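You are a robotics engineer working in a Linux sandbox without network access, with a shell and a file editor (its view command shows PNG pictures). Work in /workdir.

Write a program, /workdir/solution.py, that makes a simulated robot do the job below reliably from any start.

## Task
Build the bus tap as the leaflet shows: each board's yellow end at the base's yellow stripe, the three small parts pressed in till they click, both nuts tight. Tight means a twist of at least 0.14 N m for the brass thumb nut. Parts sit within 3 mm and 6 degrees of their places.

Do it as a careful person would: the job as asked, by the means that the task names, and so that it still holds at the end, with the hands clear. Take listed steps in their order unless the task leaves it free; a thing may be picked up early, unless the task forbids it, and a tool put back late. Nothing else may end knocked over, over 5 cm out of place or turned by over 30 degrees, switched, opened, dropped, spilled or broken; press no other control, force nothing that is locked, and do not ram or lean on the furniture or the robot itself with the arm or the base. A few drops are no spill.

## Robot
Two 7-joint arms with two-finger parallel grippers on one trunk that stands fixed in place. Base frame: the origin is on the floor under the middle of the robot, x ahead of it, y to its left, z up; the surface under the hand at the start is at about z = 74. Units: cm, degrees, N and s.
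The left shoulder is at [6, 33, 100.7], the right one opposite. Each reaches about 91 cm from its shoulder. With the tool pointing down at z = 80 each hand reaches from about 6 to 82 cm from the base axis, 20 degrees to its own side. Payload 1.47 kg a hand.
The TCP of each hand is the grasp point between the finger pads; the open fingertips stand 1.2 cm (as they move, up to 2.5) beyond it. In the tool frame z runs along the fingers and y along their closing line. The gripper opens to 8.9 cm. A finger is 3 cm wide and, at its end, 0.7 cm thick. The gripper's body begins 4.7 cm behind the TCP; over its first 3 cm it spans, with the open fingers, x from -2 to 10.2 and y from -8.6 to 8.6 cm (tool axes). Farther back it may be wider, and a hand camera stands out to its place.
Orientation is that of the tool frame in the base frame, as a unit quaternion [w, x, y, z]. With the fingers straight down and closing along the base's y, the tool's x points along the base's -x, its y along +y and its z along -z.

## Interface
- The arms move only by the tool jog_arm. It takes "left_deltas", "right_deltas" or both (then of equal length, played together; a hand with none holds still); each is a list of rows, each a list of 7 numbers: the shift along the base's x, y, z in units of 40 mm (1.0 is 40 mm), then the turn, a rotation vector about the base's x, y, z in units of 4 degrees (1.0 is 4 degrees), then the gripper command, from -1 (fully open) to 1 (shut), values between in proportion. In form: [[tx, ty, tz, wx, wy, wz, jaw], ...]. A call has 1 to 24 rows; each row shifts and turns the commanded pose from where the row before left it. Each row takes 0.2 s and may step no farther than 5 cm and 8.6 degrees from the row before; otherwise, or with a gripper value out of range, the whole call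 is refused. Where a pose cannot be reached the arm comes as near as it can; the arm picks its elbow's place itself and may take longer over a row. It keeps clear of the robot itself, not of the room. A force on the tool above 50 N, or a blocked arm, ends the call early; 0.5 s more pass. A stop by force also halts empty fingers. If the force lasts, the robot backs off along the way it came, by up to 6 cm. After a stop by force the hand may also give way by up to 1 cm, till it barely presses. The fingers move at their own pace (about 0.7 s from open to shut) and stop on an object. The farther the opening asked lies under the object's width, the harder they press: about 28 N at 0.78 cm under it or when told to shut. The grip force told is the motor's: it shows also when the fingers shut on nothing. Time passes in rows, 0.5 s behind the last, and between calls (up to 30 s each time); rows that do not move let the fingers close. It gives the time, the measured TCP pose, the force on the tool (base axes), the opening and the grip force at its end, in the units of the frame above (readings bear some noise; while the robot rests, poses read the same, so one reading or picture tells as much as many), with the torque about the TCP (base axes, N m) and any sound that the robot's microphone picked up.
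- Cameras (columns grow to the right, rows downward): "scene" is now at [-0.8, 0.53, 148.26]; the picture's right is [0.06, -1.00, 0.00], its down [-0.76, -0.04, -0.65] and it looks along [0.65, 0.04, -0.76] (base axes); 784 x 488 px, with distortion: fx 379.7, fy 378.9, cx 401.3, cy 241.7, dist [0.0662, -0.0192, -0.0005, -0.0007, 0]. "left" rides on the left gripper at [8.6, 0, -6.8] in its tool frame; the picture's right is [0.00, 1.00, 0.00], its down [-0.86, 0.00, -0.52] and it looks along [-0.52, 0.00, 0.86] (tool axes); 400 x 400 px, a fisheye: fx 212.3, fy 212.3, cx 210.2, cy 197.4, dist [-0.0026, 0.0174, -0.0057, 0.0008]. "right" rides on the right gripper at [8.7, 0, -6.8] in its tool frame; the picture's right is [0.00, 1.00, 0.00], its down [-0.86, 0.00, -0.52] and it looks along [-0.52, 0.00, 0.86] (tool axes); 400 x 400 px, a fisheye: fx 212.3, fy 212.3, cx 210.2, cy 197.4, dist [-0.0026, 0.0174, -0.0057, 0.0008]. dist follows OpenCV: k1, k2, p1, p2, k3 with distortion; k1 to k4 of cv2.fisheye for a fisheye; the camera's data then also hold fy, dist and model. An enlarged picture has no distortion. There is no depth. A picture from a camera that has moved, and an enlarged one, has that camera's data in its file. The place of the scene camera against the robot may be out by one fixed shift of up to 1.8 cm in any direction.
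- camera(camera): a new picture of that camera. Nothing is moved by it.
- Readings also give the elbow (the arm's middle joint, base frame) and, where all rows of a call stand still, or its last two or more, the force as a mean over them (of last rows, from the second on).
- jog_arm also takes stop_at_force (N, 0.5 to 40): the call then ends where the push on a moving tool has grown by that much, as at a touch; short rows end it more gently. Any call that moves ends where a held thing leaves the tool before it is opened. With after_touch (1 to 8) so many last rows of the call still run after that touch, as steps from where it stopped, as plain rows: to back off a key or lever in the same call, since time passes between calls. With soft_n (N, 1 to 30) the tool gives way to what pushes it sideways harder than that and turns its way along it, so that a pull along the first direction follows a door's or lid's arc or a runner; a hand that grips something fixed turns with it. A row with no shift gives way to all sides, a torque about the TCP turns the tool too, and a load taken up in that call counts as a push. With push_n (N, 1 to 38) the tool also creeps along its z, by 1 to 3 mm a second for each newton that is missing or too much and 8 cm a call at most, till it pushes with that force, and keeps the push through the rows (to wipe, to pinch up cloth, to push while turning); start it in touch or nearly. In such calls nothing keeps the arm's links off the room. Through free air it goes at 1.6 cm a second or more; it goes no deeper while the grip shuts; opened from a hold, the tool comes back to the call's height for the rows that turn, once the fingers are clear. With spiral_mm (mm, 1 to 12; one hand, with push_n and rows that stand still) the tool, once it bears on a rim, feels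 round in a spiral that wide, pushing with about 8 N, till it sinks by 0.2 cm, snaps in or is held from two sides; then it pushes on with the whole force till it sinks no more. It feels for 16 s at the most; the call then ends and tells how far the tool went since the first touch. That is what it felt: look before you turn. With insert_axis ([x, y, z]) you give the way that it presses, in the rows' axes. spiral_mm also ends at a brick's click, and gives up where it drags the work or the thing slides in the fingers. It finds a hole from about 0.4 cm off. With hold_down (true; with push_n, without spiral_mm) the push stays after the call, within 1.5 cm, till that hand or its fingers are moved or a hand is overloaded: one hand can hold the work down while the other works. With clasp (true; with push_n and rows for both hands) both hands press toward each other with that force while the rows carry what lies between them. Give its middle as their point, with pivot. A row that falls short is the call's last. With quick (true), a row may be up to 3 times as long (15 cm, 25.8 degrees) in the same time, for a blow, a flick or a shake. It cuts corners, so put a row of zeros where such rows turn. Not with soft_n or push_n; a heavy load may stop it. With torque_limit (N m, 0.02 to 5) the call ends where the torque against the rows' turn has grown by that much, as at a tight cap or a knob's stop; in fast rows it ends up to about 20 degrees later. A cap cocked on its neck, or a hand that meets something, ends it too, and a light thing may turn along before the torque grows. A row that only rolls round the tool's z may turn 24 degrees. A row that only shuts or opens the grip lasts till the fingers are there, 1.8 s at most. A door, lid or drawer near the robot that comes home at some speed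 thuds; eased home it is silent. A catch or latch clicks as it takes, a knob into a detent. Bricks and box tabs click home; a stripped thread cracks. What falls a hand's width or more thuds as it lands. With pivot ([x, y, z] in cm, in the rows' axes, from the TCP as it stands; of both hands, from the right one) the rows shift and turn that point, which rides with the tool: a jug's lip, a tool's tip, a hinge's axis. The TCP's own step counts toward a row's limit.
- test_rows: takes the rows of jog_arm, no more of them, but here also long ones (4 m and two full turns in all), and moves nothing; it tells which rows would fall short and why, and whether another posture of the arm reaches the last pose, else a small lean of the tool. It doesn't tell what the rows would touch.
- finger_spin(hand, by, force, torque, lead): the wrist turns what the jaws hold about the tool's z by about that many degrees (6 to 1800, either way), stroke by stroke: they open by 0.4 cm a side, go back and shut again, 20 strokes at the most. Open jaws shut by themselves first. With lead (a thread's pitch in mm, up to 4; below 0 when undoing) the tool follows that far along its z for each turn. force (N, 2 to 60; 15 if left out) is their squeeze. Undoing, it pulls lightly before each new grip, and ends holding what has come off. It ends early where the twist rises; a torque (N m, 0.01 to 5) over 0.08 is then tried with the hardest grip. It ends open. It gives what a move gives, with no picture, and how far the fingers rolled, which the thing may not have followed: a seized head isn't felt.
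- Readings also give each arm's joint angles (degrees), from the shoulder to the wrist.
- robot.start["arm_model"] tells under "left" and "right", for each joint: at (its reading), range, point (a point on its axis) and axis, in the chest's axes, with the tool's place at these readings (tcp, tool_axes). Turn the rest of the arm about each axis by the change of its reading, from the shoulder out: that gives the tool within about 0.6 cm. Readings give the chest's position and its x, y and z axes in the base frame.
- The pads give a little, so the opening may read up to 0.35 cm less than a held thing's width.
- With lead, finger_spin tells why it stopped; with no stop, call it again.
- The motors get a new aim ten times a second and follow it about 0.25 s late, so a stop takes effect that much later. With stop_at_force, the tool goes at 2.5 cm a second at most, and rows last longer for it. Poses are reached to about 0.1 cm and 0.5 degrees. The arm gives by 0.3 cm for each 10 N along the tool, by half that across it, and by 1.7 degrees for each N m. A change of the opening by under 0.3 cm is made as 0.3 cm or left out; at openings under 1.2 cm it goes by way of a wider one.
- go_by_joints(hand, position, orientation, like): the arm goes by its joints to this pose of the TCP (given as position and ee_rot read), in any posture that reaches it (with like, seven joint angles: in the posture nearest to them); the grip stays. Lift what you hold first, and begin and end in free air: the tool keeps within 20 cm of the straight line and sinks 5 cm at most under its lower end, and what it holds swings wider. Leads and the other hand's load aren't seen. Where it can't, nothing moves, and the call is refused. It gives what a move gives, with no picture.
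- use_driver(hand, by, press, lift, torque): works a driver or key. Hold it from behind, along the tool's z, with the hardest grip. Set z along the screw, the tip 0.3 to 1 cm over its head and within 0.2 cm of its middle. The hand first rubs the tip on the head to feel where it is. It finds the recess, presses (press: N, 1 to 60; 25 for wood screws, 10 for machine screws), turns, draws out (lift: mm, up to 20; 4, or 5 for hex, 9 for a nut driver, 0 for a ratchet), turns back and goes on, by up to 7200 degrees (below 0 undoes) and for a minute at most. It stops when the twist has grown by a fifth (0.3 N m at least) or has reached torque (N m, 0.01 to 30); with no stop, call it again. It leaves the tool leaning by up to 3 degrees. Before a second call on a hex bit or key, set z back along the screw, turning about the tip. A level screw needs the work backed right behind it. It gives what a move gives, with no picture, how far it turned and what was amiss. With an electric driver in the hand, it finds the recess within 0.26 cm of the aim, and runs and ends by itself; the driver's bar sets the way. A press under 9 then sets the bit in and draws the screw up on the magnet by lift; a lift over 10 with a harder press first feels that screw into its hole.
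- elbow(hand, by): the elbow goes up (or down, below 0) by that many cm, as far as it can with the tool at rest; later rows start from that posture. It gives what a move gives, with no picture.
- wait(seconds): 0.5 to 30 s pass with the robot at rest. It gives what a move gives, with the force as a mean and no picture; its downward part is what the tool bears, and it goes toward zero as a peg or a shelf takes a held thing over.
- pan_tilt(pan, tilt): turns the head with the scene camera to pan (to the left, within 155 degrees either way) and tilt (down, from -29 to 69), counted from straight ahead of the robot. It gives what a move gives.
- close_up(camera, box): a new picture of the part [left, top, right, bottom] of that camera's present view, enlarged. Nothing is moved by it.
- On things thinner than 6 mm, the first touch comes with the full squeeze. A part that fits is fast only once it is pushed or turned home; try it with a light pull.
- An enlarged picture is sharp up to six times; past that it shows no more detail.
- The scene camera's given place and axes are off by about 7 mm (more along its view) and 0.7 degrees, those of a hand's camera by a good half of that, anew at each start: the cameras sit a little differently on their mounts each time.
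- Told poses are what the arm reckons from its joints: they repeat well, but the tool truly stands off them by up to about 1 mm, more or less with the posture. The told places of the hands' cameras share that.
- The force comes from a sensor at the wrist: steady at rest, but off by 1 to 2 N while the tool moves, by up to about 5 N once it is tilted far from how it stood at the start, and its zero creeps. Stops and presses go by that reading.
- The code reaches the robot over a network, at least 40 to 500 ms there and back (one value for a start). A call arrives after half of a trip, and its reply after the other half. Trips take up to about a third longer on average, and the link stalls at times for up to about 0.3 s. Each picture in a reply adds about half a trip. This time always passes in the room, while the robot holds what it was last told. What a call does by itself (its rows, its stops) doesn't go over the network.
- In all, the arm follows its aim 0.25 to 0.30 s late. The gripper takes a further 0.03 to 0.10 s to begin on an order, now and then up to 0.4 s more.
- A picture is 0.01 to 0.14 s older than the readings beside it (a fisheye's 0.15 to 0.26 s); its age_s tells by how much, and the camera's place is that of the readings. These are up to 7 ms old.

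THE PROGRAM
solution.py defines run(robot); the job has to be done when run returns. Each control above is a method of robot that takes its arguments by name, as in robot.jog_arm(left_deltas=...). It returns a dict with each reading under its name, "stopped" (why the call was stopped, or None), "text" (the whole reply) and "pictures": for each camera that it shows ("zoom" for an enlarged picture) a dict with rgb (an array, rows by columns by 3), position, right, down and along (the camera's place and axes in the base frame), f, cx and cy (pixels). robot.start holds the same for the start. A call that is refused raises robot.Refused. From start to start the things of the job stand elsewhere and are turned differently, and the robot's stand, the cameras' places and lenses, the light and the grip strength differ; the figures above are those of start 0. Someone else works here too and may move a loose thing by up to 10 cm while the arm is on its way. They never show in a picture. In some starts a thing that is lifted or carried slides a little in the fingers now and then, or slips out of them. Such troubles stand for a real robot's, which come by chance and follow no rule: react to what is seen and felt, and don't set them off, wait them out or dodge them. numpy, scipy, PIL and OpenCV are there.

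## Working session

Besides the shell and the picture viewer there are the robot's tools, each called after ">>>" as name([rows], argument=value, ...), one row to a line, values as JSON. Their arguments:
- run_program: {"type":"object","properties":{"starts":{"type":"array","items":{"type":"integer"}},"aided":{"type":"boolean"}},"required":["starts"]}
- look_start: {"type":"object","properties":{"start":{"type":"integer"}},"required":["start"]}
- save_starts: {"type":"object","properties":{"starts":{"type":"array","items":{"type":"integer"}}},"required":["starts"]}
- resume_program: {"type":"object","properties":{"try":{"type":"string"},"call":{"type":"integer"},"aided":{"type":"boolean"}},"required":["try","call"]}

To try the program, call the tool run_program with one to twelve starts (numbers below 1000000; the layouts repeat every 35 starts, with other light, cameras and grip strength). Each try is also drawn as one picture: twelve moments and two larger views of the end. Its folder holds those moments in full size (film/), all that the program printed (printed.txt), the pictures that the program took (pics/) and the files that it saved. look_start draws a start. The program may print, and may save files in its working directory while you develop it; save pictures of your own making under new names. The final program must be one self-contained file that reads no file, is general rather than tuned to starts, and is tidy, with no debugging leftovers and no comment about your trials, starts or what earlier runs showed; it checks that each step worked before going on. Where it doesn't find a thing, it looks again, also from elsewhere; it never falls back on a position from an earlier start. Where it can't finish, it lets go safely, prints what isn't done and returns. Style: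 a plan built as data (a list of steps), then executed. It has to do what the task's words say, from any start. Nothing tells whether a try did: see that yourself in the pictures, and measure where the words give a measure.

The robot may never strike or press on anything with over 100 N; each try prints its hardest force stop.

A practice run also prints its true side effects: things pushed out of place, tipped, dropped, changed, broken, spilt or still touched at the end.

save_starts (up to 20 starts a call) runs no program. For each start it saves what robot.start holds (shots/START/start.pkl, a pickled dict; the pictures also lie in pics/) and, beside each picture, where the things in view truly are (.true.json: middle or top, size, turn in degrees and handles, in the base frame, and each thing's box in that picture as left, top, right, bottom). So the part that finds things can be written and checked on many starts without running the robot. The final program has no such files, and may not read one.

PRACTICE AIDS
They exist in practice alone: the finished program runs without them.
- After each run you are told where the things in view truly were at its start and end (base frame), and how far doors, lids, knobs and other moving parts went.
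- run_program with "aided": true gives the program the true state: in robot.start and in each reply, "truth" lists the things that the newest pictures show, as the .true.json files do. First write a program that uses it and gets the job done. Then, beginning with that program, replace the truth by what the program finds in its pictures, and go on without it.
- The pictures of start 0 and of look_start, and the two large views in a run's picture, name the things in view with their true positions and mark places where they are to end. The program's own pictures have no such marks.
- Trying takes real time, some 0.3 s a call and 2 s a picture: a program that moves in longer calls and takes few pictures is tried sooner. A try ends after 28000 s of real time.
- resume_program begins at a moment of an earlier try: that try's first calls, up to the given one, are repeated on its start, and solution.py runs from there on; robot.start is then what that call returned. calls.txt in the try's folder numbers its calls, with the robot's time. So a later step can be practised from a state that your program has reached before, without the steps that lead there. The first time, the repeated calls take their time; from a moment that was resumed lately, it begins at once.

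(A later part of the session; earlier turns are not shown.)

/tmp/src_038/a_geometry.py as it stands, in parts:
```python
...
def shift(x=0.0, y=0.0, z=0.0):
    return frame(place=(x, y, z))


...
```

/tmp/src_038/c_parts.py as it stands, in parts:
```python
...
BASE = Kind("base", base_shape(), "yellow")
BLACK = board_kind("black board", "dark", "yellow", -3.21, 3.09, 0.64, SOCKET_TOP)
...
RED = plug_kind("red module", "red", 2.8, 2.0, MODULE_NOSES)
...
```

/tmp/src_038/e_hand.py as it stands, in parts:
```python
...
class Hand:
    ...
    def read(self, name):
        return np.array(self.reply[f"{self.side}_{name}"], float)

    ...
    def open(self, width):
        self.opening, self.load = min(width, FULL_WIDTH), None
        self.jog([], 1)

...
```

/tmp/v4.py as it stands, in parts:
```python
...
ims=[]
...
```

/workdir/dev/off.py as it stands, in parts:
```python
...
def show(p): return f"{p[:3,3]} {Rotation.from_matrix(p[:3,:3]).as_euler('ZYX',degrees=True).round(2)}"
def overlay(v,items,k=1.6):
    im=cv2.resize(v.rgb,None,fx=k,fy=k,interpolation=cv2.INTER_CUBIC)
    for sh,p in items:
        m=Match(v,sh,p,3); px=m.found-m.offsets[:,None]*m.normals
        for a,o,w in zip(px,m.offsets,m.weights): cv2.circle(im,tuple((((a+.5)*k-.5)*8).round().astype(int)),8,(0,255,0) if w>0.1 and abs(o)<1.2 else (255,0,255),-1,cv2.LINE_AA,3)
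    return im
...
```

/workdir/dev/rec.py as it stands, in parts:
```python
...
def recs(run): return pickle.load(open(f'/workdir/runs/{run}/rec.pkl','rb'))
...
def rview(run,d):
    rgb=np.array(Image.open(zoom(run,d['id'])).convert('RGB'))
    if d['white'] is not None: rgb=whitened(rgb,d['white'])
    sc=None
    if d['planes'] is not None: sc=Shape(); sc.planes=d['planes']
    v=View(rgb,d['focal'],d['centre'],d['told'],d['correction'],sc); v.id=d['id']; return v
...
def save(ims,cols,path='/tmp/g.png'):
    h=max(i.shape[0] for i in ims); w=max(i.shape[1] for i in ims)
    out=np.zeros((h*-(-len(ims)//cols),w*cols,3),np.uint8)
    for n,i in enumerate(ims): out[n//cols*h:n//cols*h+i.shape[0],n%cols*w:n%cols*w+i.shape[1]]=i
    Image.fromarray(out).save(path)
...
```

>>> run_program(starts=[237,238,239,241,242,243,229,230,210,212,215,224])

```text
start 237: the program ran to its end; ended at 1383 s after 694 calls; force stops 0; side effects: none; picture: runs/038_start237/film.png
truly, at the start (base frame, cm): bus tap base middle [51.2, 6.7, 78.2], turned -170.0 degrees; black interface board middle [55.1, 31.7, 76.1], turned -6.0 degrees; green driver board middle [56.0, 40.5, 76.1], turned -6.0 degrees; brown perfboard middle [55.6, 24.1, 76.3], turned 178.0 degrees; white spacer bar middle [38.4, -0.6, 75.2], turned 81.0 degrees; white spacer bar middle [70.1, -21.7, 75.4], turned 72.0 degrees; white spacer bar middle [79.6, -14.0, 75.4], turned 75.0 degrees; white spacer bar middle [43.7, -11.2, 75.2], turned -156.0 degrees; blue transceiver module middle [58.3, -12.7, 75.2], turned -169.0 degrees; red isolator module middle [64.7, 28.3, 75.2], turned 122.0 degrees; purple resistor plug middle [51.8, 16.1, 74.8], turned 5.0 degrees; brass thumb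 nut middle [63.7, 5.8, 74.9], turned 157.0 degrees; brass thumb nut middle [62.3, 13.5, 74.9], turned 138.0 degrees; teal battery cell middle [53.3, -28.5, 78.1], turned -90.0 degrees; teal battery cell middle [51.3, -33.3, 78.1], turned -90.0 degrees; teal battery cell middle [57.3, -28.5, 78.1], turned -90.0 degrees
truly, at the end (base frame, cm): bus tap base middle [50.9, 6.9, 78.2], turned -171.0 degrees; black interface board middle [51.1, 6.9, 76.3], turned -171.0 degrees; green driver board middle [51.2, 6.9, 78.8], turned -171.0 degrees; brown perfboard middle [51.2, 6.9, 81.6], turned -171.0 degrees; white spacer bar middle [55.1, 7.5, 79.7], turned 9.0 degrees; white spacer bar middle [55.1, 7.5, 77.2], turned 9.0 degrees; white spacer bar middle [46.6, 6.2, 77.2], turned -171.0 degrees; white spacer bar middle [46.7, 6.2, 79.7], turned -171.0 degrees; blue transceiver module middle [52.5, 7.2, 77.1], turned -171.0 degrees; red isolator module middle [49.2, 6.6, 77.1], turned -171.0 degrees; purple resistor plug middle [49.5, 6.6, 79.6], turned -172.0 degrees; brass thumb nut middle [54.8, 9.6, 81.8], turned -175.0 degrees; brass thumb nut middle [47.0, 4.3, 81.8], turned 19.0 degrees; teal battery cell middle [51.3, -33.3, 78.1], turned -90.0 degrees; new gear middle [52.2, 57.1, 74.8], turned -90.0 degrees; teal battery cell middle [55.3, -33.3, 78.1], turned -90.0 degrees
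Trouble: the fingers did not get hold of the purple plug.
The bus tap is built.
calls 694 clock 1383.3 real 3281

start 238: the program ran to its end; ended at 1421 s after 665 calls; force stops 0; side effects: none; picture: runs/038_start238/film.png
truly, at the start (base frame, cm): bus tap base middle [59.8, 4.9, 78.2], turned -90.0 degrees; black interface board middle [60.6, 28.6, 76.1], turned -4.0 degrees; green driver board middle [61.2, 37.3, 76.1], turned -4.0 degrees; brown perfboard middle [57.1, 19.2, 76.3], turned -36.0 degrees; white spacer bar middle [64.7, -18.8, 75.4], turned 6.0 degrees; white spacer bar middle [54.7, -17.3, 75.4], turned 44.0 degrees; white spacer bar middle [62.9, -7.3, 75.4], turned 160.0 degrees; white spacer bar middle [50.2, -21.7, 75.4], turned -90.0 degrees; blue transceiver module middle [48.2, 5.0, 75.0], turned 172.0 degrees; red isolator module middle [73.4, 11.5, 75.2], turned -144.0 degrees; purple resistor plug middle [74.9, -19.2, 74.8], turned -40.0 degrees; brass thumb nut middle [67.7, 11.7, 74.9], turned 38.0 degrees; brass thumb nut middle [72.0, 6.0, 74.9], turned 0.0 degrees; teal battery cell middle [58.3, -33.5, 78.1], turned -90.0 degrees; teal battery cell middle [56.3, -38.3, 78.1], turned -90.0 degrees; teal battery cell middle [62.3, -33.5, 78.1], turned -90.0 degrees
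truly, at the end (base frame, cm): bus tap base middle [59.5, 4.9, 78.2], turned -93.0 degrees; black interface board middle [59.4, 5.3, 76.3], turned -93.0 degrees; green driver board middle [59.4, 5.2, 78.8], turned -93.0 degrees; brown perfboard middle [59.5, 5.3, 81.6], turned -93.0 degrees; white spacer bar middle [59.2, 0.7, 79.7], turned 87.0 degrees; white spacer bar middle [59.2, 0.6, 77.2], turned 87.0 degrees; white spacer bar middle [59.7, 9.2, 79.7], turned -93.0 degrees; white spacer bar middle [59.7, 9.2, 77.2], turned 86.0 degrees; blue transceiver module middle [59.5, 6.7, 77.1], turned -93.0 degrees; red isolator module middle [59.3, 3.3, 77.1], turned -93.0 degrees; purple resistor plug middle [59.3, 3.6, 79.6], turned 87.0 degrees; brass thumb nut middle [57.7, 9.3, 81.8], turned -157.0 degrees; brass thumb nut middle [61.2, 0.5, 81.8], turned -19.0 degrees; teal battery cell middle [56.3, -38.3, 78.1], turned -90.0 degrees; new gear middle [57.2, 52.1, 74.8], turned -90.0 degrees; teal battery cell middle [60.3, -38.3, 78.1], turned -90.0 degrees
The bus tap is built.
calls 665 clock 1420.9 real 3263

start 239: the program ran to its end; ended at 1319 s after 627 calls; force stops 0; side effects: none; picture: runs/038_start239/film.png
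truly, at the start (base frame, cm): bus tap base middle [63.0, -3.7, 78.2], turned 85.0 degrees; black interface board middle [68.2, 18.3, 76.1], turned 12.0 degrees; green driver board middle [66.3, 26.9, 76.1], turned 12.0 degrees; brown perfboard middle [51.0, 12.0, 74.9], turned -88.0 degrees; white spacer bar middle [47.2, -0.6, 75.2], turned 178.0 degrees; white spacer bar middle [55.5, -31.2, 75.4], turned 17.0 degrees; white spacer bar middle [41.5, -15.2, 75.2], turned -66.0 degrees; white spacer bar middle [59.6, -20.9, 75.4], turned -48.0 degrees; blue transceiver module middle [77.5, -31.6, 75.2], turned 34.0 degrees; red isolator module middle [44.5, -33.3, 75.0], turned -29.0 degrees; purple resistor plug middle [53.7, -8.7, 74.8], turned -97.0 degrees; brass thumb nut middle [71.1, 2.7, 74.9], turned -67.0 degrees; brass thumb nut middle [74.8, -7.1, 74.9], turned -116.0 degrees; board rest middle [68.5, 18.4, 74.9], turned -78.0 degrees; teal battery cell middle [58.3, -43.5, 78.1], turned -90.0 degrees; teal battery cell middle [56.3, -48.3, 78.1], turned -90.0 degrees
truly, at the end (base frame, cm): bus tap base middle [62.7, -3.7, 78.2], turned 86.0 degrees; black interface board middle [62.6, -4.1, 76.3], turned 86.0 degrees; green driver board middle [62.6, -4.0, 78.8], turned 86.0 degrees; brown perfboard middle [62.6, -4.1, 81.6], turned 86.0 degrees; white spacer bar middle [63.0, 0.6, 79.7], turned 86.0 degrees; white spacer bar middle [62.4, -8.0, 79.7], turned -94.0 degrees; white spacer bar middle [62.4, -8.0, 77.2], turned -94.0 degrees; white spacer bar middle [62.9, 0.5, 77.2], turned 86.0 degrees; blue transceiver module middle [62.5, -5.4, 77.1], turned 86.0 degrees; red isolator module middle [62.7, -2.1, 77.1], turned 86.0 degrees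; purple resistor plug middle [62.7, -2.3, 79.6], turned 87.0 degrees; brass thumb nut middle [64.4, -8.1, 81.8], turned -154.0 degrees; brass thumb nut middle [60.9, 0.7, 81.8], turned 92.0 degrees; teal battery cell middle [56.3, -48.3, 78.1], turned -90.0 degrees; red knurled nut middle [63.2, 57.1, 85.9], turned -90.0 degrees; stripped gear middle [60.1, 57.1, 81.2], turned -90.0 degrees
The bus tap is built.
calls 627 clock 1319.4 real 3406

start 241: the program ran to its end; ended at 1454 s after 711 calls; force stops 0; side effects: none; picture: runs/038_start241/film.png
truly, at the start (base frame, cm): bus tap base middle [57.7, 3.0, 78.2], turned -87.0 degrees; black interface board middle [61.0, 25.8, 76.1], turned 3.0 degrees; green driver board middle [60.5, 34.6, 76.1], turned 3.0 degrees; brown perfboard middle [48.5, 19.6, 74.9], turned -1.0 degrees; white spacer bar middle [76.9, -15.1, 75.4], turned -17.0 degrees; white spacer bar middle [45.6, 5.3, 75.2], turned 26.0 degrees; white spacer bar middle [53.6, -20.1, 75.4], turned -72.0 degrees; white spacer bar middle [67.7, -25.8, 75.4], turned 157.0 degrees; blue transceiver module middle [50.5, -14.5, 75.1], turned 35.0 degrees; red isolator module middle [74.8, 11.7, 75.2], turned -69.0 degrees; purple resistor plug middle [59.2, -13.4, 74.8], turned 16.0 degrees; brass thumb nut middle [68.4, 19.2, 74.9], turned 116.0 degrees; brass thumb nut middle [66.6, 9.2, 74.9], turned 145.0 degrees; board rest middle [61.3, 25.8, 74.9], turned -87.0 degrees; teal battery cell middle [58.3, -33.5, 78.1], turned -90.0 degrees
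truly, at the end (base frame, cm): bus tap base middle [57.5, 3.1, 78.2], turned -88.0 degrees; black interface board middle [57.4, 3.5, 76.3], turned -88.0 degrees; green driver board middle [57.4, 3.4, 78.8], turned -88.0 degrees; brown perfboard middle [57.4, 3.4, 81.6], turned -88.0 degrees; white spacer bar middle [57.3, 7.3, 79.7], turned 92.0 degrees; white spacer bar middle [57.6, -1.2, 77.2], turned 92.0 degrees; white spacer bar middle [57.3, 7.4, 77.2], turned 92.0 degrees; white spacer bar middle [57.6, -1.2, 79.7], turned 92.0 degrees; blue transceiver module middle [57.4, 4.9, 77.1], turned -88.0 degrees; red isolator module middle [57.5, 1.4, 77.1], turned -88.0 degrees; purple resistor plug middle [57.5, 1.7, 79.6], turned 92.0 degrees; brass thumb nut middle [59.6, -1.1, 81.8], turned 171.0 degrees; brass thumb nut middle [55.3, 7.3, 81.8], turned -178.0 degrees; teal battery cell middle [56.3, -38.3, 78.1], turned -90.0 degrees; new gear middle [57.2, 52.1, 74.8], turned -90.0 degrees; teal battery cell middle [60.3, -38.3, 78.1], turned -90.0 degrees
Trouble: the purple plug is no longer where it was.
The bus tap is built.
calls 711 clock 1453.8 real 3509

start 242: the program ran to its end; ended at 1490 s after 684 calls; force stops 0; side effects: none; picture: runs/038_start242/film.png
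truly, at the start (base frame, cm): bus tap base middle [60.8, 5.3, 78.2], turned -89.0 degrees; black interface board middle [63.1, 32.8, 76.1], turned 5.0 degrees; green driver board middle [62.3, 41.6, 76.1], turned 5.0 degrees; brown perfboard middle [48.6, 25.7, 74.9], turned 13.0 degrees; white spacer bar middle [47.3, 12.0, 75.2], turned -110.0 degrees; white spacer bar middle [61.1, -8.8, 75.4], turned -44.0 degrees; white spacer bar middle [44.1, -3.5, 75.2], turned -22.0 degrees; white spacer bar middle [53.9, -12.6, 75.4], turned -7.0 degrees; blue transceiver module middle [68.9, 4.2, 75.2], turned -59.0 degrees; red isolator module middle [55.7, -6.7, 75.2], turned 66.0 degrees; purple resistor plug middle [39.0, -1.4, 74.6], turned -24.0 degrees; brass thumb nut middle [65.9, 17.2, 74.9], turned 77.0 degrees; brass thumb nut middle [71.3, 14.3, 74.9], turned 114.0 degrees; teal battery cell middle [58.3, -28.5, 78.1], turned -90.0 degrees; teal battery cell middle [56.3, -33.3, 78.1], turned -90.0 degrees; teal battery cell middle [62.3, -28.5, 78.1], turned -90.0 degrees
truly, at the end (base frame, cm): bus tap base middle [60.4, 5.2, 78.2], turned -91.0 degrees; black interface board middle [60.3, 5.5, 76.3], turned -91.0 degrees; green driver board middle [60.3, 5.5, 78.8], turned -91.0 degrees; brown perfboard middle [60.4, 5.5, 81.6], turned -91.0 degrees; white spacer bar middle [60.5, 9.5, 77.2], turned -91.0 degrees; white spacer bar middle [60.3, 0.9, 77.2], turned 89.0 degrees; white spacer bar middle [60.5, 9.5, 79.7], turned 89.0 degrees; white spacer bar middle [60.3, 0.9, 79.7], turned 89.0 degrees; blue transceiver module middle [60.4, 6.9, 77.1], turned -91.0 degrees; red isolator module middle [60.3, 3.5, 77.1], turned -91.0 degrees; purple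 resistor plug middle [60.3, 3.8, 79.6], turned -91.0 degrees; brass thumb nut middle [58.5, 9.6, 81.8], turned 12.0 degrees; brass thumb nut middle [62.3, 0.9, 81.8], turned -99.0 degrees; teal battery cell middle [56.3, -33.3, 78.1], turned -90.0 degrees; new gear middle [57.2, 57.1, 74.8], turned -90.0 degrees; teal battery cell middle [60.3, -33.3, 78.1], turned -90.0 degrees
Trouble: the purple plug slipped out of the fingers.
The bus tap is built.
calls 684 clock 1489.4 real 3508

start 243: the program ran to its end; ended at 1459 s after 735 calls; force stops 0; side effects: none; picture: runs/038_start243/film.png
truly, at the start (base frame, cm): bus tap base middle [50.2, 3.5, 78.1], turned -6.0 degrees; black interface board middle [61.9, 26.9, 76.1], turned -3.0 degrees; green driver board middle [62.3, 35.7, 76.1], turned -3.0 degrees; brown perfboard middle [61.6, 18.1, 76.3], turned -3.0 degrees; white spacer bar middle [74.0, 11.1, 75.4], turned 23.0 degrees; white spacer bar middle [62.2, -1.9, 75.4], turned -51.0 degrees; white spacer bar middle [76.3, -15.4, 75.4], turned 154.0 degrees; white spacer bar middle [58.3, -20.3, 75.4], turned 164.0 degrees; blue transceiver module middle [46.4, -8.9, 75.0], turned 113.0 degrees; red isolator module middle [52.7, 13.5, 75.2], turned -90.0 degrees; purple resistor plug middle [59.9, -12.1, 74.8], turned 118.0 degrees; brass thumb nut middle [68.1, 4.3, 74.9], turned -135.0 degrees; brass thumb nut middle [76.5, -2.3, 74.9], turned 172.0 degrees; teal battery cell middle [58.3, -33.5, 78.1], turned -90.0 degrees; teal battery cell middle [62.3, -33.5, 78.1], turned -90.0 degrees; teal battery cell middle [56.3, -38.3, 78.1], turned -90.0 degrees
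truly, at the end (base frame, cm): bus tap base middle [49.4, 4.2, 78.1], turned -14.0 degrees; black interface board middle [49.1, 4.3, 76.2], turned -14.0 degrees; green driver board middle [49.0, 4.3, 78.7], turned -14.0 degrees; brown perfboard middle [49.0, 4.3, 81.5], turned -14.0 degrees; white spacer bar middle [45.2, 5.2, 79.5], turned -14.0 degrees; white spacer bar middle [53.6, 3.3, 77.1], turned -14.0 degrees; white spacer bar middle [53.5, 3.2, 79.7], turned -14.0 degrees; white spacer bar middle [45.3, 5.2, 77.0], turned 166.0 degrees; blue transceiver module middle [47.7, 4.6, 76.9], turned -14.0 degrees; red isolator module middle [51.0, 3.8, 77.0], turned -14.0 degrees; purple resistor plug middle [50.7, 3.9, 79.5], turned 166.0 degrees; brass thumb nut middle [54.0, 5.2, 81.7], turned 176.0 degrees; brass thumb nut middle [44.7, 3.3, 81.6], turned -62.0 degrees; teal battery cell middle [56.3, -38.3, 78.1], turned -90.0 degrees; new gear middle [57.2, 52.1, 74.8], turned -90.0 degrees; teal battery cell middle [60.3, -38.3, 78.1], turned -90.0 degrees
Trouble: the fingers did not get hold of the nut.
The bus tap is built.
calls 735 clock 1458.8 real 3596

start 229: the program ran to its end; ended at 1500 s after 674 calls; force stops 0; side effects: none; picture: runs/038_start229/film.png
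truly, at the start (base frame, cm): bus tap base middle [56.9, -14.3, 78.2], turned 178.0 degrees; black interface board middle [66.0, 22.3, 76.1], turned 4.0 degrees; green driver board middle [65.3, 31.1, 76.1], turned 4.0 degrees; brown perfboard middle [65.6, 9.7, 76.3], turned 164.0 degrees; white spacer bar middle [41.3, -18.5, 75.2], turned 73.0 degrees; white spacer bar middle [59.7, -23.6, 75.4], turned 95.0 degrees; white spacer bar middle [61.9, 1.8, 75.4], turned 60.0 degrees; white spacer bar middle [62.4, -28.5, 75.4], turned -52.0 degrees; blue transceiver module middle [50.6, 5.4, 75.2], turned 130.0 degrees; red isolator module middle [70.2, -4.0, 75.2], turned -91.0 degrees; purple resistor plug middle [55.9, 3.2, 74.8], turned -13.0 degrees; brass thumb nut middle [73.2, 7.1, 74.9], turned 40.0 degrees; brass thumb nut middle [73.3, 1.9, 74.9], turned 99.0 degrees
truly, at the end (base frame, cm): bus tap base middle [56.7, -14.7, 78.2], turned 178.0 degrees; black interface board middle [56.9, -14.7, 76.3], turned 178.0 degrees; green driver board middle [56.9, -14.7, 78.8], turned 178.0 degrees; brown perfboard middle [57.0, -14.7, 81.6], turned 178.0 degrees; white spacer bar middle [60.9, -14.9, 77.2], turned -2.0 degrees; white spacer bar middle [52.3, -14.6, 77.2], turned -2.0 degrees; white spacer bar middle [60.9, -14.9, 79.7], turned -2.0 degrees; white spacer bar middle [52.3, -14.5, 79.7], turned -2.0 degrees; blue transceiver module middle [58.3, -14.8, 77.1], turned 178.0 degrees; red isolator module middle [54.9, -14.6, 77.1], turned 178.0 degrees; purple resistor plug middle [55.2, -14.6, 79.6], turned -2.0 degrees; brass thumb nut middle [52.3, -16.5, 81.8], turned 46.0 degrees; brass thumb nut middle [61.0, -12.8, 81.8], turned -46.0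 degrees; teal battery cell middle [56.3, -43.3, 78.1], turned -90.0 degrees; teal battery cell middle [58.3, -38.5, 78.1], turned -90.0 degrees; red knurled nut middle [63.2, 62.1, 85.9], turned -90.0 degrees
The bus tap is built.
calls 674 clock 1499.9 real 3517

start 230: the program ran to its end; ended at 2229 s after 941 calls; force stops 0; side effects: none; picture: runs/038_start230/film.png
truly, at the start (base frame, cm): bus tap base middle [47.0, 8.9, 78.1], turned -3.0 degrees; black interface board middle [63.3, 28.1, 76.1], turned -19.0 degrees; green driver board middle [66.1, 36.4, 76.1], turned -19.0 degrees; brown perfboard middle [61.0, -3.9, 75.7], turned 100.0 degrees; white spacer bar middle [54.8, -15.4, 75.4], turned 176.0 degrees; white spacer bar middle [37.7, -22.4, 75.2], turned 100.0 degrees; white spacer bar middle [78.3, -28.0, 75.4], turned -57.0 degrees; white spacer bar middle [62.1, -17.2, 75.4], turned -101.0 degrees; blue transceiver module middle [76.8, -20.0, 75.2], turned -106.0 degrees; red isolator module middle [45.1, -15.5, 75.0], turned 95.0 degrees; purple resistor plug middle [70.0, 0.2, 74.8], turned 10.0 degrees; brass thumb nut middle [60.1, 1.8, 74.9], turned -45.0 degrees; brass thumb nut middle [72.7, 10.8, 74.9], turned 87.0 degrees; teal battery cell middle [58.3, -33.5, 78.1], turned -90.0 degrees; teal battery cell middle [62.3, -33.5, 78.1], turned -90.0 degrees; teal battery cell middle [56.3, -38.3, 78.1], turned -90.0 degrees
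truly, at the end (base frame, cm): bus tap base middle [46.6, 9.3, 78.1], turned -3.0 degrees; black interface board middle [46.3, 9.2, 76.2], turned -3.0 degrees; green driver board middle [46.3, 9.3, 78.7], turned -3.0 degrees; brown perfboard middle [46.3, 9.3, 81.5], turned -3.0 degrees; white spacer bar middle [42.3, 9.5, 79.5], turned 177.0 degrees; white spacer bar middle [50.9, 9.0, 77.1], turned 177.0 degrees; white spacer bar middle [50.9, 9.1, 79.7], turned 177.0 degrees; white spacer bar middle [42.4, 9.5, 77.0], turned 177.0 degrees; blue transceiver module middle [44.9, 9.3, 76.9], turned -3.0 degrees; red isolator module middle [48.3, 9.1, 77.0], turned -3.0 degrees; purple resistor plug middle [48.0, 9.2, 79.5], turned 177.0 degrees; brass thumb nut middle [51.0, 11.0, 81.7], turned -85.0 degrees; brass thumb nut middle [42.2, 7.5, 81.6], turned 104.0 degrees; teal battery cell middle [56.3, -38.3, 78.1], turned -90.0 degrees; new gear middle [57.2, 52.1, 74.8], turned -90.0 degrees; teal battery cell middle [60.3, -38.3, 78.1], turned -90.0 degrees
Trouble: the fingers did not get hold of the blue module.
Trouble: the green board slipped out of the fingers.
Trouble: the nut slipped out of the fingers.
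Trouble: the nut slipped out of the fingers.
The bus tap is built.
calls 941 clock 2229.1 real 4350

start 210: the program ran to its end; ended at 1879 s after 832 calls; force stops 0; side effects: none; picture: runs/038_start210/film.png
truly, at the start (base frame, cm): bus tap base middle [53.5, 8.9, 78.1], turned 165.0 degrees; black interface board middle [65.6, 34.3, 76.1], turned 6.0 degrees; green driver board middle [64.7, 43.0, 76.1], turned 6.0 degrees; brown perfboard middle [72.7, 22.6, 75.7], turned 79.0 degrees; white spacer bar middle [67.7, -10.0, 75.4], turned -73.0 degrees; white spacer bar middle [71.6, -23.7, 75.4], turned -70.0 degrees; white spacer bar middle [50.9, -24.1, 75.2], turned -59.0 degrees; white spacer bar middle [80.4, -24.6, 75.4], turned -102.0 degrees; blue transceiver module middle [79.4, -12.3, 75.6], turned 32.0 degrees; red isolator module middle [63.3, -4.4, 75.2], turned -152.0 degrees; purple resistor plug middle [71.1, 4.8, 74.8], turned -114.0 degrees; brass thumb nut middle [65.0, 0.9, 74.9], turned -98.0 degrees; brass thumb nut middle [69.8, 10.2, 74.9], turned -164.0 degrees; board rest middle [65.9, 34.3, 74.9], turned -84.0 degrees; battery pack base middle [66.8, -57.2, 78.3], turned -90.0 degrees; new gear middle [62.2, 57.1, 74.8], turned -90.0 degrees
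truly, at the end (base frame, cm): bus tap base middle [52.8, 9.5, 78.1], turned 164.0 degrees; black interface board middle [53.1, 9.4, 76.2], turned 164.0 degrees; green driver board middle [53.0, 9.4, 78.7], turned 164.0 degrees; brown perfboard middle [53.1, 9.4, 81.5], turned 163.0 degrees; white spacer bar middle [56.9, 8.3, 79.7], turned 164.0 degrees; white spacer bar middle [48.6, 10.7, 79.5], turned 164.0 degrees; white spacer bar middle [57.0, 8.3, 77.1], turned -17.0 degrees; white spacer bar middle [48.7, 10.7, 77.0], turned -17.0 degrees; blue transceiver module middle [54.4, 9.0, 77.0], turned 164.0 degrees; red isolator module middle [51.2, 9.9, 76.9], turned 164.0 degrees; purple resistor plug middle [51.4, 9.9, 79.5], turned -15.0 degrees; brass thumb nut middle [57.4, 10.2, 81.7], turned 116.0 degrees; brass thumb nut middle [48.1, 8.8, 81.6], turned -97.0 degrees; teal battery cell middle [61.3, -33.3, 78.1], turned -90.0 degrees; new gear middle [62.2, 57.1, 74.8], turned -90.0 degrees; teal battery cell middle [65.3, -33.3, 78.1], turned -90.0 degrees
Trouble: the red module is not seated.
Trouble: the red module is not seated.
Trouble: the brown board slipped out of the fingers.
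The bus tap is built.
calls 832 clock 1878.4 real 4022

start 212: the program ran to its end; ended at 1270 s after 631 calls; force stops 0; side effects: none; picture: runs/038_start212/film.png
truly, at the start (base frame, cm): bus tap base middle [58.5, 9.0, 78.2], turned -100.0 degrees; black interface board middle [60.1, 33.3, 76.1], turned 1.0 degrees; green driver board middle [60.0, 42.1, 76.1], turned 1.0 degrees; brown perfboard middle [65.4, 24.0, 76.3], turned 35.0 degrees; white spacer bar middle [52.2, 24.0, 75.4], turned -80.0 degrees; white spacer bar middle [43.4, 10.0, 75.2], turned -5.0 degrees; white spacer bar middle [39.9, -9.6, 75.2], turned 48.0 degrees; white spacer bar middle [71.7, -23.3, 75.4], turned 103.0 degrees; blue transceiver module middle [63.0, -6.6, 75.2], turned 139.0 degrees; red isolator module middle [57.5, -13.2, 75.2], turned -77.0 degrees; purple resistor plug middle [80.8, -11.1, 74.8], turned 10.0 degrees; brass thumb nut middle [70.7, 23.2, 74.9], turned -33.0 degrees; brass thumb nut middle [67.6, 14.1, 74.9], turned -150.0 degrees; teal battery cell middle [58.3, -28.5, 78.1], turned -90.0 degrees; teal battery cell middle [56.3, -33.3, 78.1], turned -90.0 degrees; board rest middle [60.4, 33.3, 74.9], turned -89.0 degrees
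truly, at the end (base frame, cm): bus tap base middle [58.4, 8.9, 78.2], turned -101.0 degrees; black interface board middle [58.4, 9.1, 76.3], turned -101.0 degrees; green driver board middle [58.4, 9.1, 78.8], turned -101.0 degrees; brown perfboard middle [58.4, 9.1, 81.6], turned -101.0 degrees; white spacer bar middle [57.6, 4.7, 79.7], turned 79.0 degrees; white spacer bar middle [59.2, 13.1, 77.2], turned -101.0 degrees; white spacer bar middle [57.6, 4.6, 77.2], turned -101.0 degrees; white spacer bar middle [59.2, 13.0, 79.7], turned 79.0 degrees; blue transceiver module middle [58.7, 10.5, 77.1], turned -101.0 degrees; red isolator module middle [58.0, 7.2, 77.1], turned -101.0 degrees; brass thumb nut middle [59.5, 4.3, 81.8], turned -114.0 degrees; brass thumb nut middle [57.2, 13.5, 81.8], turned -39.0 degrees; teal battery cell middle [56.3, -33.3, 78.1], turned -90.0 degrees; new gear middle [57.2, 57.1, 74.8], turned -90.0 degrees; teal battery cell middle [60.3, -33.3, 78.1], turned -90.0 degrees; teal battery cell middle [58.3, -28.5, 78.1], turned -90.0 degrees
The bus tap is built.
calls 631 clock 1269.7 real 3200

start 215: the program ran to its end; ended at 1388 s after 640 calls; force stops 0; side effects: none; picture: runs/038_start215/film.png
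truly, at the start (base frame, cm): bus tap base middle [58.8, 15.1, 78.2], turned -88.0 degrees; black interface board middle [64.4, 38.5, 76.1], turned 1.0 degrees; green driver board middle [64.2, 47.3, 76.1], turned 1.0 degrees; brown perfboard middle [64.6, 29.7, 76.3], turned 1.0 degrees; white spacer bar middle [46.0, 8.9, 75.2], turned -40.0 degrees; white spacer bar middle [80.2, -9.9, 75.4], turned 66.0 degrees; white spacer bar middle [70.9, -16.3, 75.4], turned 42.0 degrees; white spacer bar middle [57.7, -7.5, 75.4], turned -140.0 degrees; blue transceiver module middle [55.0, 3.6, 75.2], turned -64.0 degrees; red isolator module middle [62.8, 1.4, 75.2], turned -49.0 degrees; purple resistor plug middle [55.6, -18.2, 74.8], turned -93.0 degrees; brass thumb nut middle [68.5, 19.5, 74.9], turned 168.0 degrees; brass thumb nut middle [73.6, 24.2, 74.9], turned -43.0 degrees; teal battery cell middle [58.3, -23.5, 78.1], turned -90.0 degrees; teal battery cell middle [62.3, -23.5, 78.1], turned -90.0 degrees; teal battery cell middle [56.3, -28.3, 78.1], turned -90.0 degrees
truly, at the end (base frame, cm): bus tap base middle [58.3, 15.0, 78.2], turned -89.0 degrees; black interface board middle [58.2, 15.3, 76.3], turned -89.0 degrees; green driver board middle [58.2, 15.2, 78.8], turned -89.0 degrees; brown perfboard middle [58.2, 15.2, 81.6], turned -89.0 degrees; white spacer bar middle [58.1, 19.3, 77.2], turned -89.0 degrees; white spacer bar middle [58.3, 10.7, 79.7], turned -89.0 degrees; white spacer bar middle [58.3, 10.7, 77.2], turned 91.0 degrees; white spacer bar middle [58.1, 19.2, 79.7], turned -89.0 degrees; blue transceiver module middle [58.2, 16.7, 77.1], turned -89.0 degrees; red isolator module middle [58.2, 13.3, 77.1], turned -89.0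 degrees; purple resistor plug middle [58.2, 13.5, 79.6], turned 92.0 degrees; brass thumb nut middle [56.2, 19.2, 81.8], turned -37.0 degrees; brass thumb nut middle [60.3, 10.7, 81.8], turned -113.0 degrees; teal battery cell middle [56.3, -28.3, 78.1], turned -90.0 degrees; new gear middle [57.2, 62.1, 74.8], turned -90.0 degrees; battery pack base middle [61.8, -52.2, 78.3], turned -90.0 degrees
The bus tap is built.
calls 640 clock 1388.1 real 3235

start 224: the program ran to its end; ended at 1676 s after 822 calls; force stops 0; side effects: none; picture: runs/038_start224/film.png
truly, at the start (base frame, cm): bus tap base middle [62.2, 14.4, 78.2], turned -122.0 degrees; black interface board middle [67.0, 38.2, 76.1], turned -10.0 degrees; green driver board middle [68.6, 46.9, 76.1], turned -10.0 degrees; brown perfboard middle [65.4, 29.6, 76.3], turned -10.0 degrees; white spacer bar middle [76.9, 30.9, 75.4], turned 165.0 degrees; white spacer bar middle [82.4, -4.5, 75.4], turned 173.0 degrees; white spacer bar middle [61.4, -10.5, 75.4], turned 115.0 degrees; white spacer bar middle [69.1, -7.0, 75.4], turned 25.0 degrees; blue transceiver module middle [62.0, -4.4, 75.2], turned -93.0 degrees; red isolator module middle [82.8, -11.8, 75.2], turned 150.0 degrees; purple resistor plug middle [74.3, 11.6, 74.8], turned -134.0 degrees; brass thumb nut middle [76.9, 23.3, 74.9], turned 36.0 degrees; brass thumb nut middle [73.8, 18.2, 74.9], turned 52.0 degrees; teal battery cell middle [63.3, -23.5, 78.1], turned -90.0 degrees; teal battery cell middle [61.3, -28.3, 78.1], turned -90.0 degrees; teal battery cell middle [67.3, -23.5, 78.1], turned -90.0 degrees
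truly, at the end (base frame, cm): bus tap base middle [61.8, 14.6, 78.2], turned -123.0 degrees; black interface board middle [61.9, 14.9, 76.3], turned -123.0 degrees; green driver board middle [61.9, 14.8, 78.8], turned -123.0 degrees; brown perfboard middle [61.9, 14.8, 81.6], turned -123.0 degrees; white spacer bar middle [59.4, 11.0, 77.2], turned -123.0 degrees; white spacer bar middle [64.1, 18.2, 77.2], turned 56.0 degrees; white spacer bar middle [59.4, 11.0, 79.7], turned 56.0 degrees; blue transceiver module middle [62.7, 16.1, 77.1], turned -123.0 degrees; purple resistor plug middle [61.0, 13.4, 79.6], turned -123.0 degrees; brass thumb nut middle [61.1, 9.9, 81.8], turned -10.0 degrees; brass thumb nut middle [62.5, 19.3, 81.8], turned 167.0 degrees; teal battery cell middle [61.3, -28.3, 78.1], turned -90.0 degrees; new gear middle [62.2, 62.1, 74.8], turned -90.0 degrees; battery pack base middle [66.8, -52.2, 78.3], turned -90.0 degrees
Trouble: the nut is no longer where it was.
The bus tap is built.
calls 822 clock 1676.3 real 3616
```

```bash
cd /workdir; ls runs/038_start224; for s in 237 238 239 241 242 243 229 230 210 212 215 224; do echo "$s clicks $(grep -c -E 'snap|click' runs/038_start$s/log.txt) | $(grep -E "finger_spin.*'force': 60" runs/038_start$s/log.txt | sed -E 's/.* T (\[[^]]*\]) w [0-9.]+ (.{0,60}).*/\2/' | cut -c1-60 | tr '\n' '|')"; done; grep -E "finger_spin.*'force': 60" runs/038_start224/log.txt | cut -c1-400
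```

```text
calls.txt
film
film.png
log.txt
pics
printed.txt
rec.pkl
solution.py
237 clicks 3 | the twist at the wrist rose to the torque asked for  ['finge|the twist at the wrist rose to the torque asked for  ['finge|  ['fingers rolled: 45.0']|the twist at the wrist rose to the torque asked for  ['finge|the twist at the wrist rose to the torque asked for  ['finge|
238 clicks 3 | the twist at the wrist rose to the torque asked for  ['finge|the twist at the wrist rose to the torque asked for  ['finge|  ['fingers rolled: 45.0']|the twist at the wrist rose to the torque asked for  ['finge|the twist at the wrist rose to the torque asked for  ['finge|
239 clicks 3 | the twist at the wrist rose to the torque asked for  ['finge|the twist at the wrist rose to the torque asked for  ['finge|the twist at the wrist rose to the torque asked for  ['finge|the twist at the wrist rose to the torque asked for  ['finge|
241 clicks 3 | the twist at the wrist rose to the torque asked for  ['finge|the twist at the wrist rose to the torque asked for  ['finge|  ['fingers rolled: 45.0']|the twist at the wrist rose to the torque asked for  ['finge|the twist at the wrist rose to the torque asked for  ['finge|
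242 clicks 3 | the twist at the wrist rose to the torque asked for  ['finge|the twist at the wrist rose to the torque asked for  ['finge|the twist at the wrist rose to the torque asked for  ['finge|the twist at the wrist rose to the torque asked for  ['finge|
243 clicks 3 | the twist at the wrist rose to the torque asked for  ['finge|the twist at the wrist rose to the torque asked for  ['finge|the twist at the wrist rose to the torque asked for  ['finge|the twist at the wrist rose to the torque asked for  ['finge|
229 clicks 3 | the twist at the wrist rose to the torque asked for  ['finge|the twist at the wrist rose to the torque asked for  ['finge|the twist at the wrist rose to the torque asked for  ['finge|the twist at the wrist rose to the torque asked for  ['finge|
230 clicks 3 | the twist at the wrist rose to the torque asked for  ['finge|the twist at the wrist rose to the torque asked for  ['finge|the twist at the wrist rose to the torque asked for  ['finge|the twist at the wrist rose to the torque asked for  ['finge|
210 clicks 3 | the twist at the wrist rose to the torque asked for  ['finge|the twist at the wrist rose to the torque asked for  ['finge|the twist at the wrist rose to the torque asked for  ['finge|the twist at the wrist rose to the torque asked for  ['finge|
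212 clicks 3 | the twist at the wrist rose to the torque asked for  ['finge|the twist at the wrist rose to the torque asked for  ['finge|the twist at the wrist rose to the torque asked for  ['finge|the twist at the wrist rose to the torque asked for  ['finge|
215 clicks 3 | the twist at the wrist rose to the torque asked for  ['finge|the twist at the wrist rose to the torque asked for  ['finge|the twist at the wrist rose to the torque asked for  ['finge|the twist at the wrist rose to the torque asked for  ['finge|
224 clicks 3 | the twist at the wrist rose to the torque asked for  ['finge|the twist at the wrist rose to the torque asked for  ['finge|  ['fingers rolled: 45.0']|the twist at the wrist rose to the torque asked for  ['finge|the twist at the wrist rose to the torque asked for  ['finge|
[790 t1499 r3205]      finger_spin left {'by': 45, 'force': 60, 'torque': 0.2} [61.11, 9.85, 83.91] F [1.2, -0.2, 0.8] T [0.03, 0.14, 0.0] w 3.12 the twist at the wrist rose to the torque asked for  ['fingers rolled: 9.0']
[791 t1512 r3236]      finger_spin left {'by': 45, 'force': 60, 'torque': 0.2} [61.11, 9.8, 83.9] F [1.2, 0.0, 0.5] T [0.01, 0.15, 0.0] w 3.12 the twist at the wrist rose to the torque asked for  ['fingers rolled: 1.0']
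[812 t1640 r3528]      finger_spin left {'by': 45, 'force': 60, 'torque': 0.2} [62.44, 19.27, 83.85] F [1.0, -0.3, 0.7] T [0.08, 0.13, 0.0] w 3.15   ['fingers rolled: 45.0']
[813 t1654 r3563]      finger_spin left {'by': 45, 'force': 60, 'torque': 0.2} [62.4, 19.22, 83.85] F [1.0, -0.3, 0.9] T [0.08, 0.12, 0.0] w 3.12 the twist at the wrist rose to the torque asked for  ['fingers rolled: 21.0']
[814 t1666 r3603]      finger_spin left {'by': 45, 'force': 60, 'torque': 0.2} [62.4, 19.24, 83.86] F [0.9, -0.5, 0.8] T [0.09, 0.13, -0.01] w 3.12 the twist at the wrist rose to the torque asked for  ['fingers rolled: 1.0']
```

View /workdir/runs/038_start224/film.png

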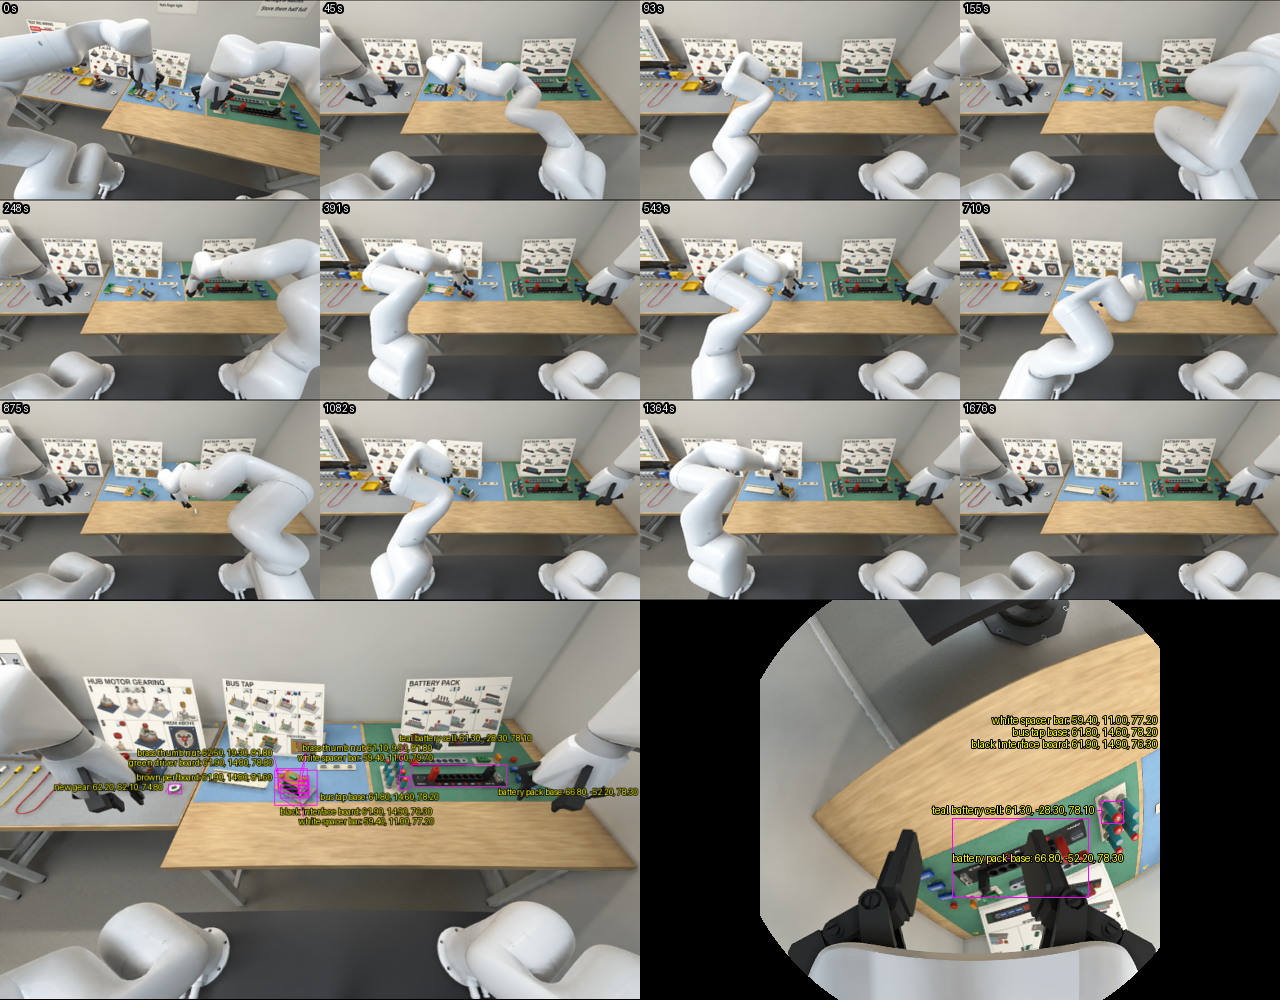

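```bash
cd /workdir; sed -n '/===== plug_in red/,/===== stack spacer/p' runs/038_start210/log.txt | cut -c1-200 | head -90
```

```text
[186 t364 r570] ===== plug_in red module [1.7  0.   1.88] False
[192 t379 r595]   recognise red module [192] scene 1.01 [0.92 0.92] 0.46 [63.38 -4.43 75.02]/[-152.     0.2    0.2] 
[195 t386 r603]   recognise red module [195]  1.10 [1. 1.] 0.52 [63.38 -4.39 75.11]/[-151.4   -0.    -0. ] 
[199 t395 r615]   recognise red module [195, 199]  0.92 [0.58 0.96] 0.86 [63.33 -4.34 75.42]/[-151.4    0.2    0.7] 
[199 t395 r615]   plan left FINAL cost 1.07 w2.0 o3.2 gc0.05 [63.31 -4.32 77.82] yaw-151 tilt1 -> [51.79  9.36 79.42] yaw165 tilt1 0.0s
[208 t420 r642]    merit pick 208 0.68 [0.51 0.94] [63.36 -4.45 75.42]/[-151.8    0.2    0.7] 
[212 t427 r652]   picked 2.01 offset [-0.02  0.   -0.04] [ 42.  54. -16.  65.  15.  62.  55.]
[215 t430 r659]   track 215 far [0.03 0.21] -0.41 [0.91 1.  ] 
[217 t435 r671]   load 217 moved [0.07 0.   0.06] [-0.  -0.   0.5] [0.42 0.78] 
[217 t435 r671]   track 217  [ 0.01 -0.04] -0.05 [0.58 0.95] board [0.   0.06] 0.1 
[220 t440 r682]   lined up: off [ 0.02 -0.06  0.01] [-0.1  0.2 -0. ] [ 41.  22. -13. 119.   7.  40.   8.]
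[221 t443 r688]      jog_arm left {'push_n': 9} [51.79, 9.13, 79.99] F [-1.5, 0.6, 8.5] T [0.02, 0.11, 0.0] w 2.01   
[221 t443 r688]       off press [-0.16  0.    0.54] [0.1 0.4 0. ]
[222 t446 r696]      jog_arm left {'push_n': 24} [51.9, 9.1, 79.45] F [-0.6, 1.3, 22.8] T [0.03, 0.16, -0.02] w 2.01  snap 
[222 t446 r696]       off press [-0.26  0.    0.  ] [0.2 0.3 0. ]
[223 t447 r702]      jog_arm left {'push_n': 2} [51.65, 9.21, 79.46] F [1.9, -0.1, 3.6] T [0.0, 0.07, -0.01] w 2.01   
[223 t447 r702]       off press [ 0.01 -0.04  0.01] [0.2 0.4 0.2]
[224 t449 r705]       opened [-0.16  0.1  -0.26] [ 1.9 -0.1  3.6] [ 0.4 -0.1  0.1]
[228 t453 r712]   track 228 far [0.11 0.  ] 0.24 [0.9 1. ] board [0.14 0.01] -0.12 
[229 t453 r714]    merit seating 229 0.70 [0.72 0.62] [1.83 0.02 2.07]/[-0.1 -5.6  0.2] 
[229 t453 r714]   seating inf
[229 t453 r714] !! carry_out the red module is not seated
[229 t453 r714] ===== plug_in red module [1.7  0.   1.88] True
[235 t464 r731]   track 235 far [0.05 0.06] 0.13 [0.89 0.99] board [0.04 0.02] 0.02 
[236 t464 r733]    merit seating 236 0.95 [0.87 0.91] [ 1.73 -0.02  1.87]/[-0.  -0.5  0.7] 
[236 t464 r733]   seating 0
[241 t474 r744]   track 241 far [-0.04 -0.04] -0.14 [0.89 1.  ] 
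[245 t483 r761]      jog_arm left {'push_n': 24} [51.78, 9.13, 79.43] F [-1.5, 1.7, 24.4] T [0.08, 0.15, -0.01] w 2.01   
[246 t484 r767]      jog_arm left {'push_n': 2} [51.46, 9.29, 79.45] F [2.5, 0.1, 2.7] T [-0.03, -0.08, 0.01] w 2.01   
[251 t490 r779]   track 251 far [ 0.18 -0.04] 0.03 [0.9 1. ] board [0.14 0.03] -0.1 
[252 t490 r782]    merit seating 252 0.71 [0.72 0.62] [1.83 0.03 2.06]/[-0.5 -6.   1.2] 
[252 t490 r782]   seating inf
[252 t490 r782] !! carry_out the red module is not seated
[252 t490 r782] ===== plug_in red module [1.7  0.   1.88] True
[259 t503 r804]   track 259 far [0.03 0.03] 0.08 [0.89 1.  ] board [0.04 0.03] 0.01 
[260 t503 r807]    merit seating 260 0.98 [0.91 0.94] [ 1.72 -0.    1.88]/[-0.1 -0.5  0.1] 
[260 t503 r807]   seating 0.0
[265 t512 r823]   track 265 far [-0.01 -0.  ] -0.13 [0.89 1.  ] 
[269 t521 r838]      jog_arm left {'push_n': 24} [51.55, 9.24, 79.4] F [-1.0, 0.9, 23.9] T [0.01, 0.15, 0.02] w 2.01   
[270 t523 r845]      jog_arm left {'push_n': 2} [51.33, 9.34, 79.41] F [1.3, -0.6, 3.8] T [-0.04, -0.08, 0.01] w 2.01   
[271 t524 r847]       opened [-0.17  0.1  -0.3 ] [ 1.3 -0.6  3.8] [ 0.3 -0.1  0.2]
[275 t529 r854]   track 275 far [ 0.08 -0.03] -0.18 [0.91 1.  ] board [0.03 0.02] 0.16 
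[276 t529 r856]    merit seating 276 1.02 [0.91 0.99] [1.74 0.03 1.87]/[-0.2  0.6 -0.9] 
[276 t529 r856]   seating 0
[276 t529 r856] ===== stack spacer [-4.3   0.    1.96] False
```

```bash
cd /workdir; grep -E "calibration|^.{0,22}table" runs/038_start210/log.txt | tail -3 | cut -c1-200; cat > /tmp/s1.py <<'EOF'
exec(open('/workdir/dev/rec.py').read())
run='038_start210'; ims=[]
R=recs(run)
for call in (229,236,276):
    r=[r for r in R if r['what']=='seating' and r['call']==call][0]
    v=rview(run,r['views'][0]); ims.append(overlay(v,[(RED.shape,r['pose'])],1.3))
for call in (228,235,275):
    r=[r for r in R if r['what']=='track' and r['call']==call][0]
    v=rview(run,r['views'][0]); ims.append(overlay(v,[(BASE.shape,r['pose']),(BLACK.shape,r['pose']@shift(z=.6))],1.3)); print(v.eye-r['pose'][:3,3], show(r['pose']))
save(ims,3)
EOF
python3 /tmp/s1.py; cat runs/038_start*/log.txt | grep "merit seating" | awk '{print $7}' | sort -n | head -20 | tr '\n' ' '; cat runs/038_start*/log.txt | grep -E "  seating " | awk '{print $5}' | sort -n | tail -50 | tr '\n' ' '
```

```text
[36 t73 r114]   calibration [-0.31  0.11 -0.31] [ 0.14 -0.08  1.45] [53.58  8.97 75.17]/[165.6   1.2   0.1] 
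[36 t73 r114]   calibration [ 0.01 -0.31  0.13] [-0.18 -0.06 -0.41] [53.48  8.78 75.17]/[165.3   0.8  -0.1] 
[36 t73 r114] table 74.07
[12.089  0.46  22.053] [53.306  8.799 75.164] [165.09   0.77  -0.17]
[-13.257  -6.486  22.021] [53.244  8.751 75.163] [165.22   0.77  -0.15]
[10.285 -6.415 22.045] [53.048  8.903 75.16 ] [164.88   0.79  -0.15]
0.29 0.31 0.39 0.42 0.43 0.70 0.71 0.75 0.75 0.76 0.77 0.77 0.78 0.78 0.78 0.78 0.78 0.78 0.78 0.79 0.09 0.09 0.1 0.1 0.1 0.1 0.1 0.1 0.11 0.11 0.11 0.11 0.12 0.12 0.13 0.13 0.13 0.13 0.14 0.16 0.17 0.17 0.17 0.21 0.24 0.27 0.29 0.3 0.3 0.32 0.32 0.34 0.34 0.35 0.35 0.36 0.36 0.39 0.4 0.4 0.41 0.42 0.43 0.44 0.44 0.45 0.45 0.48 0.51 0.53 
```

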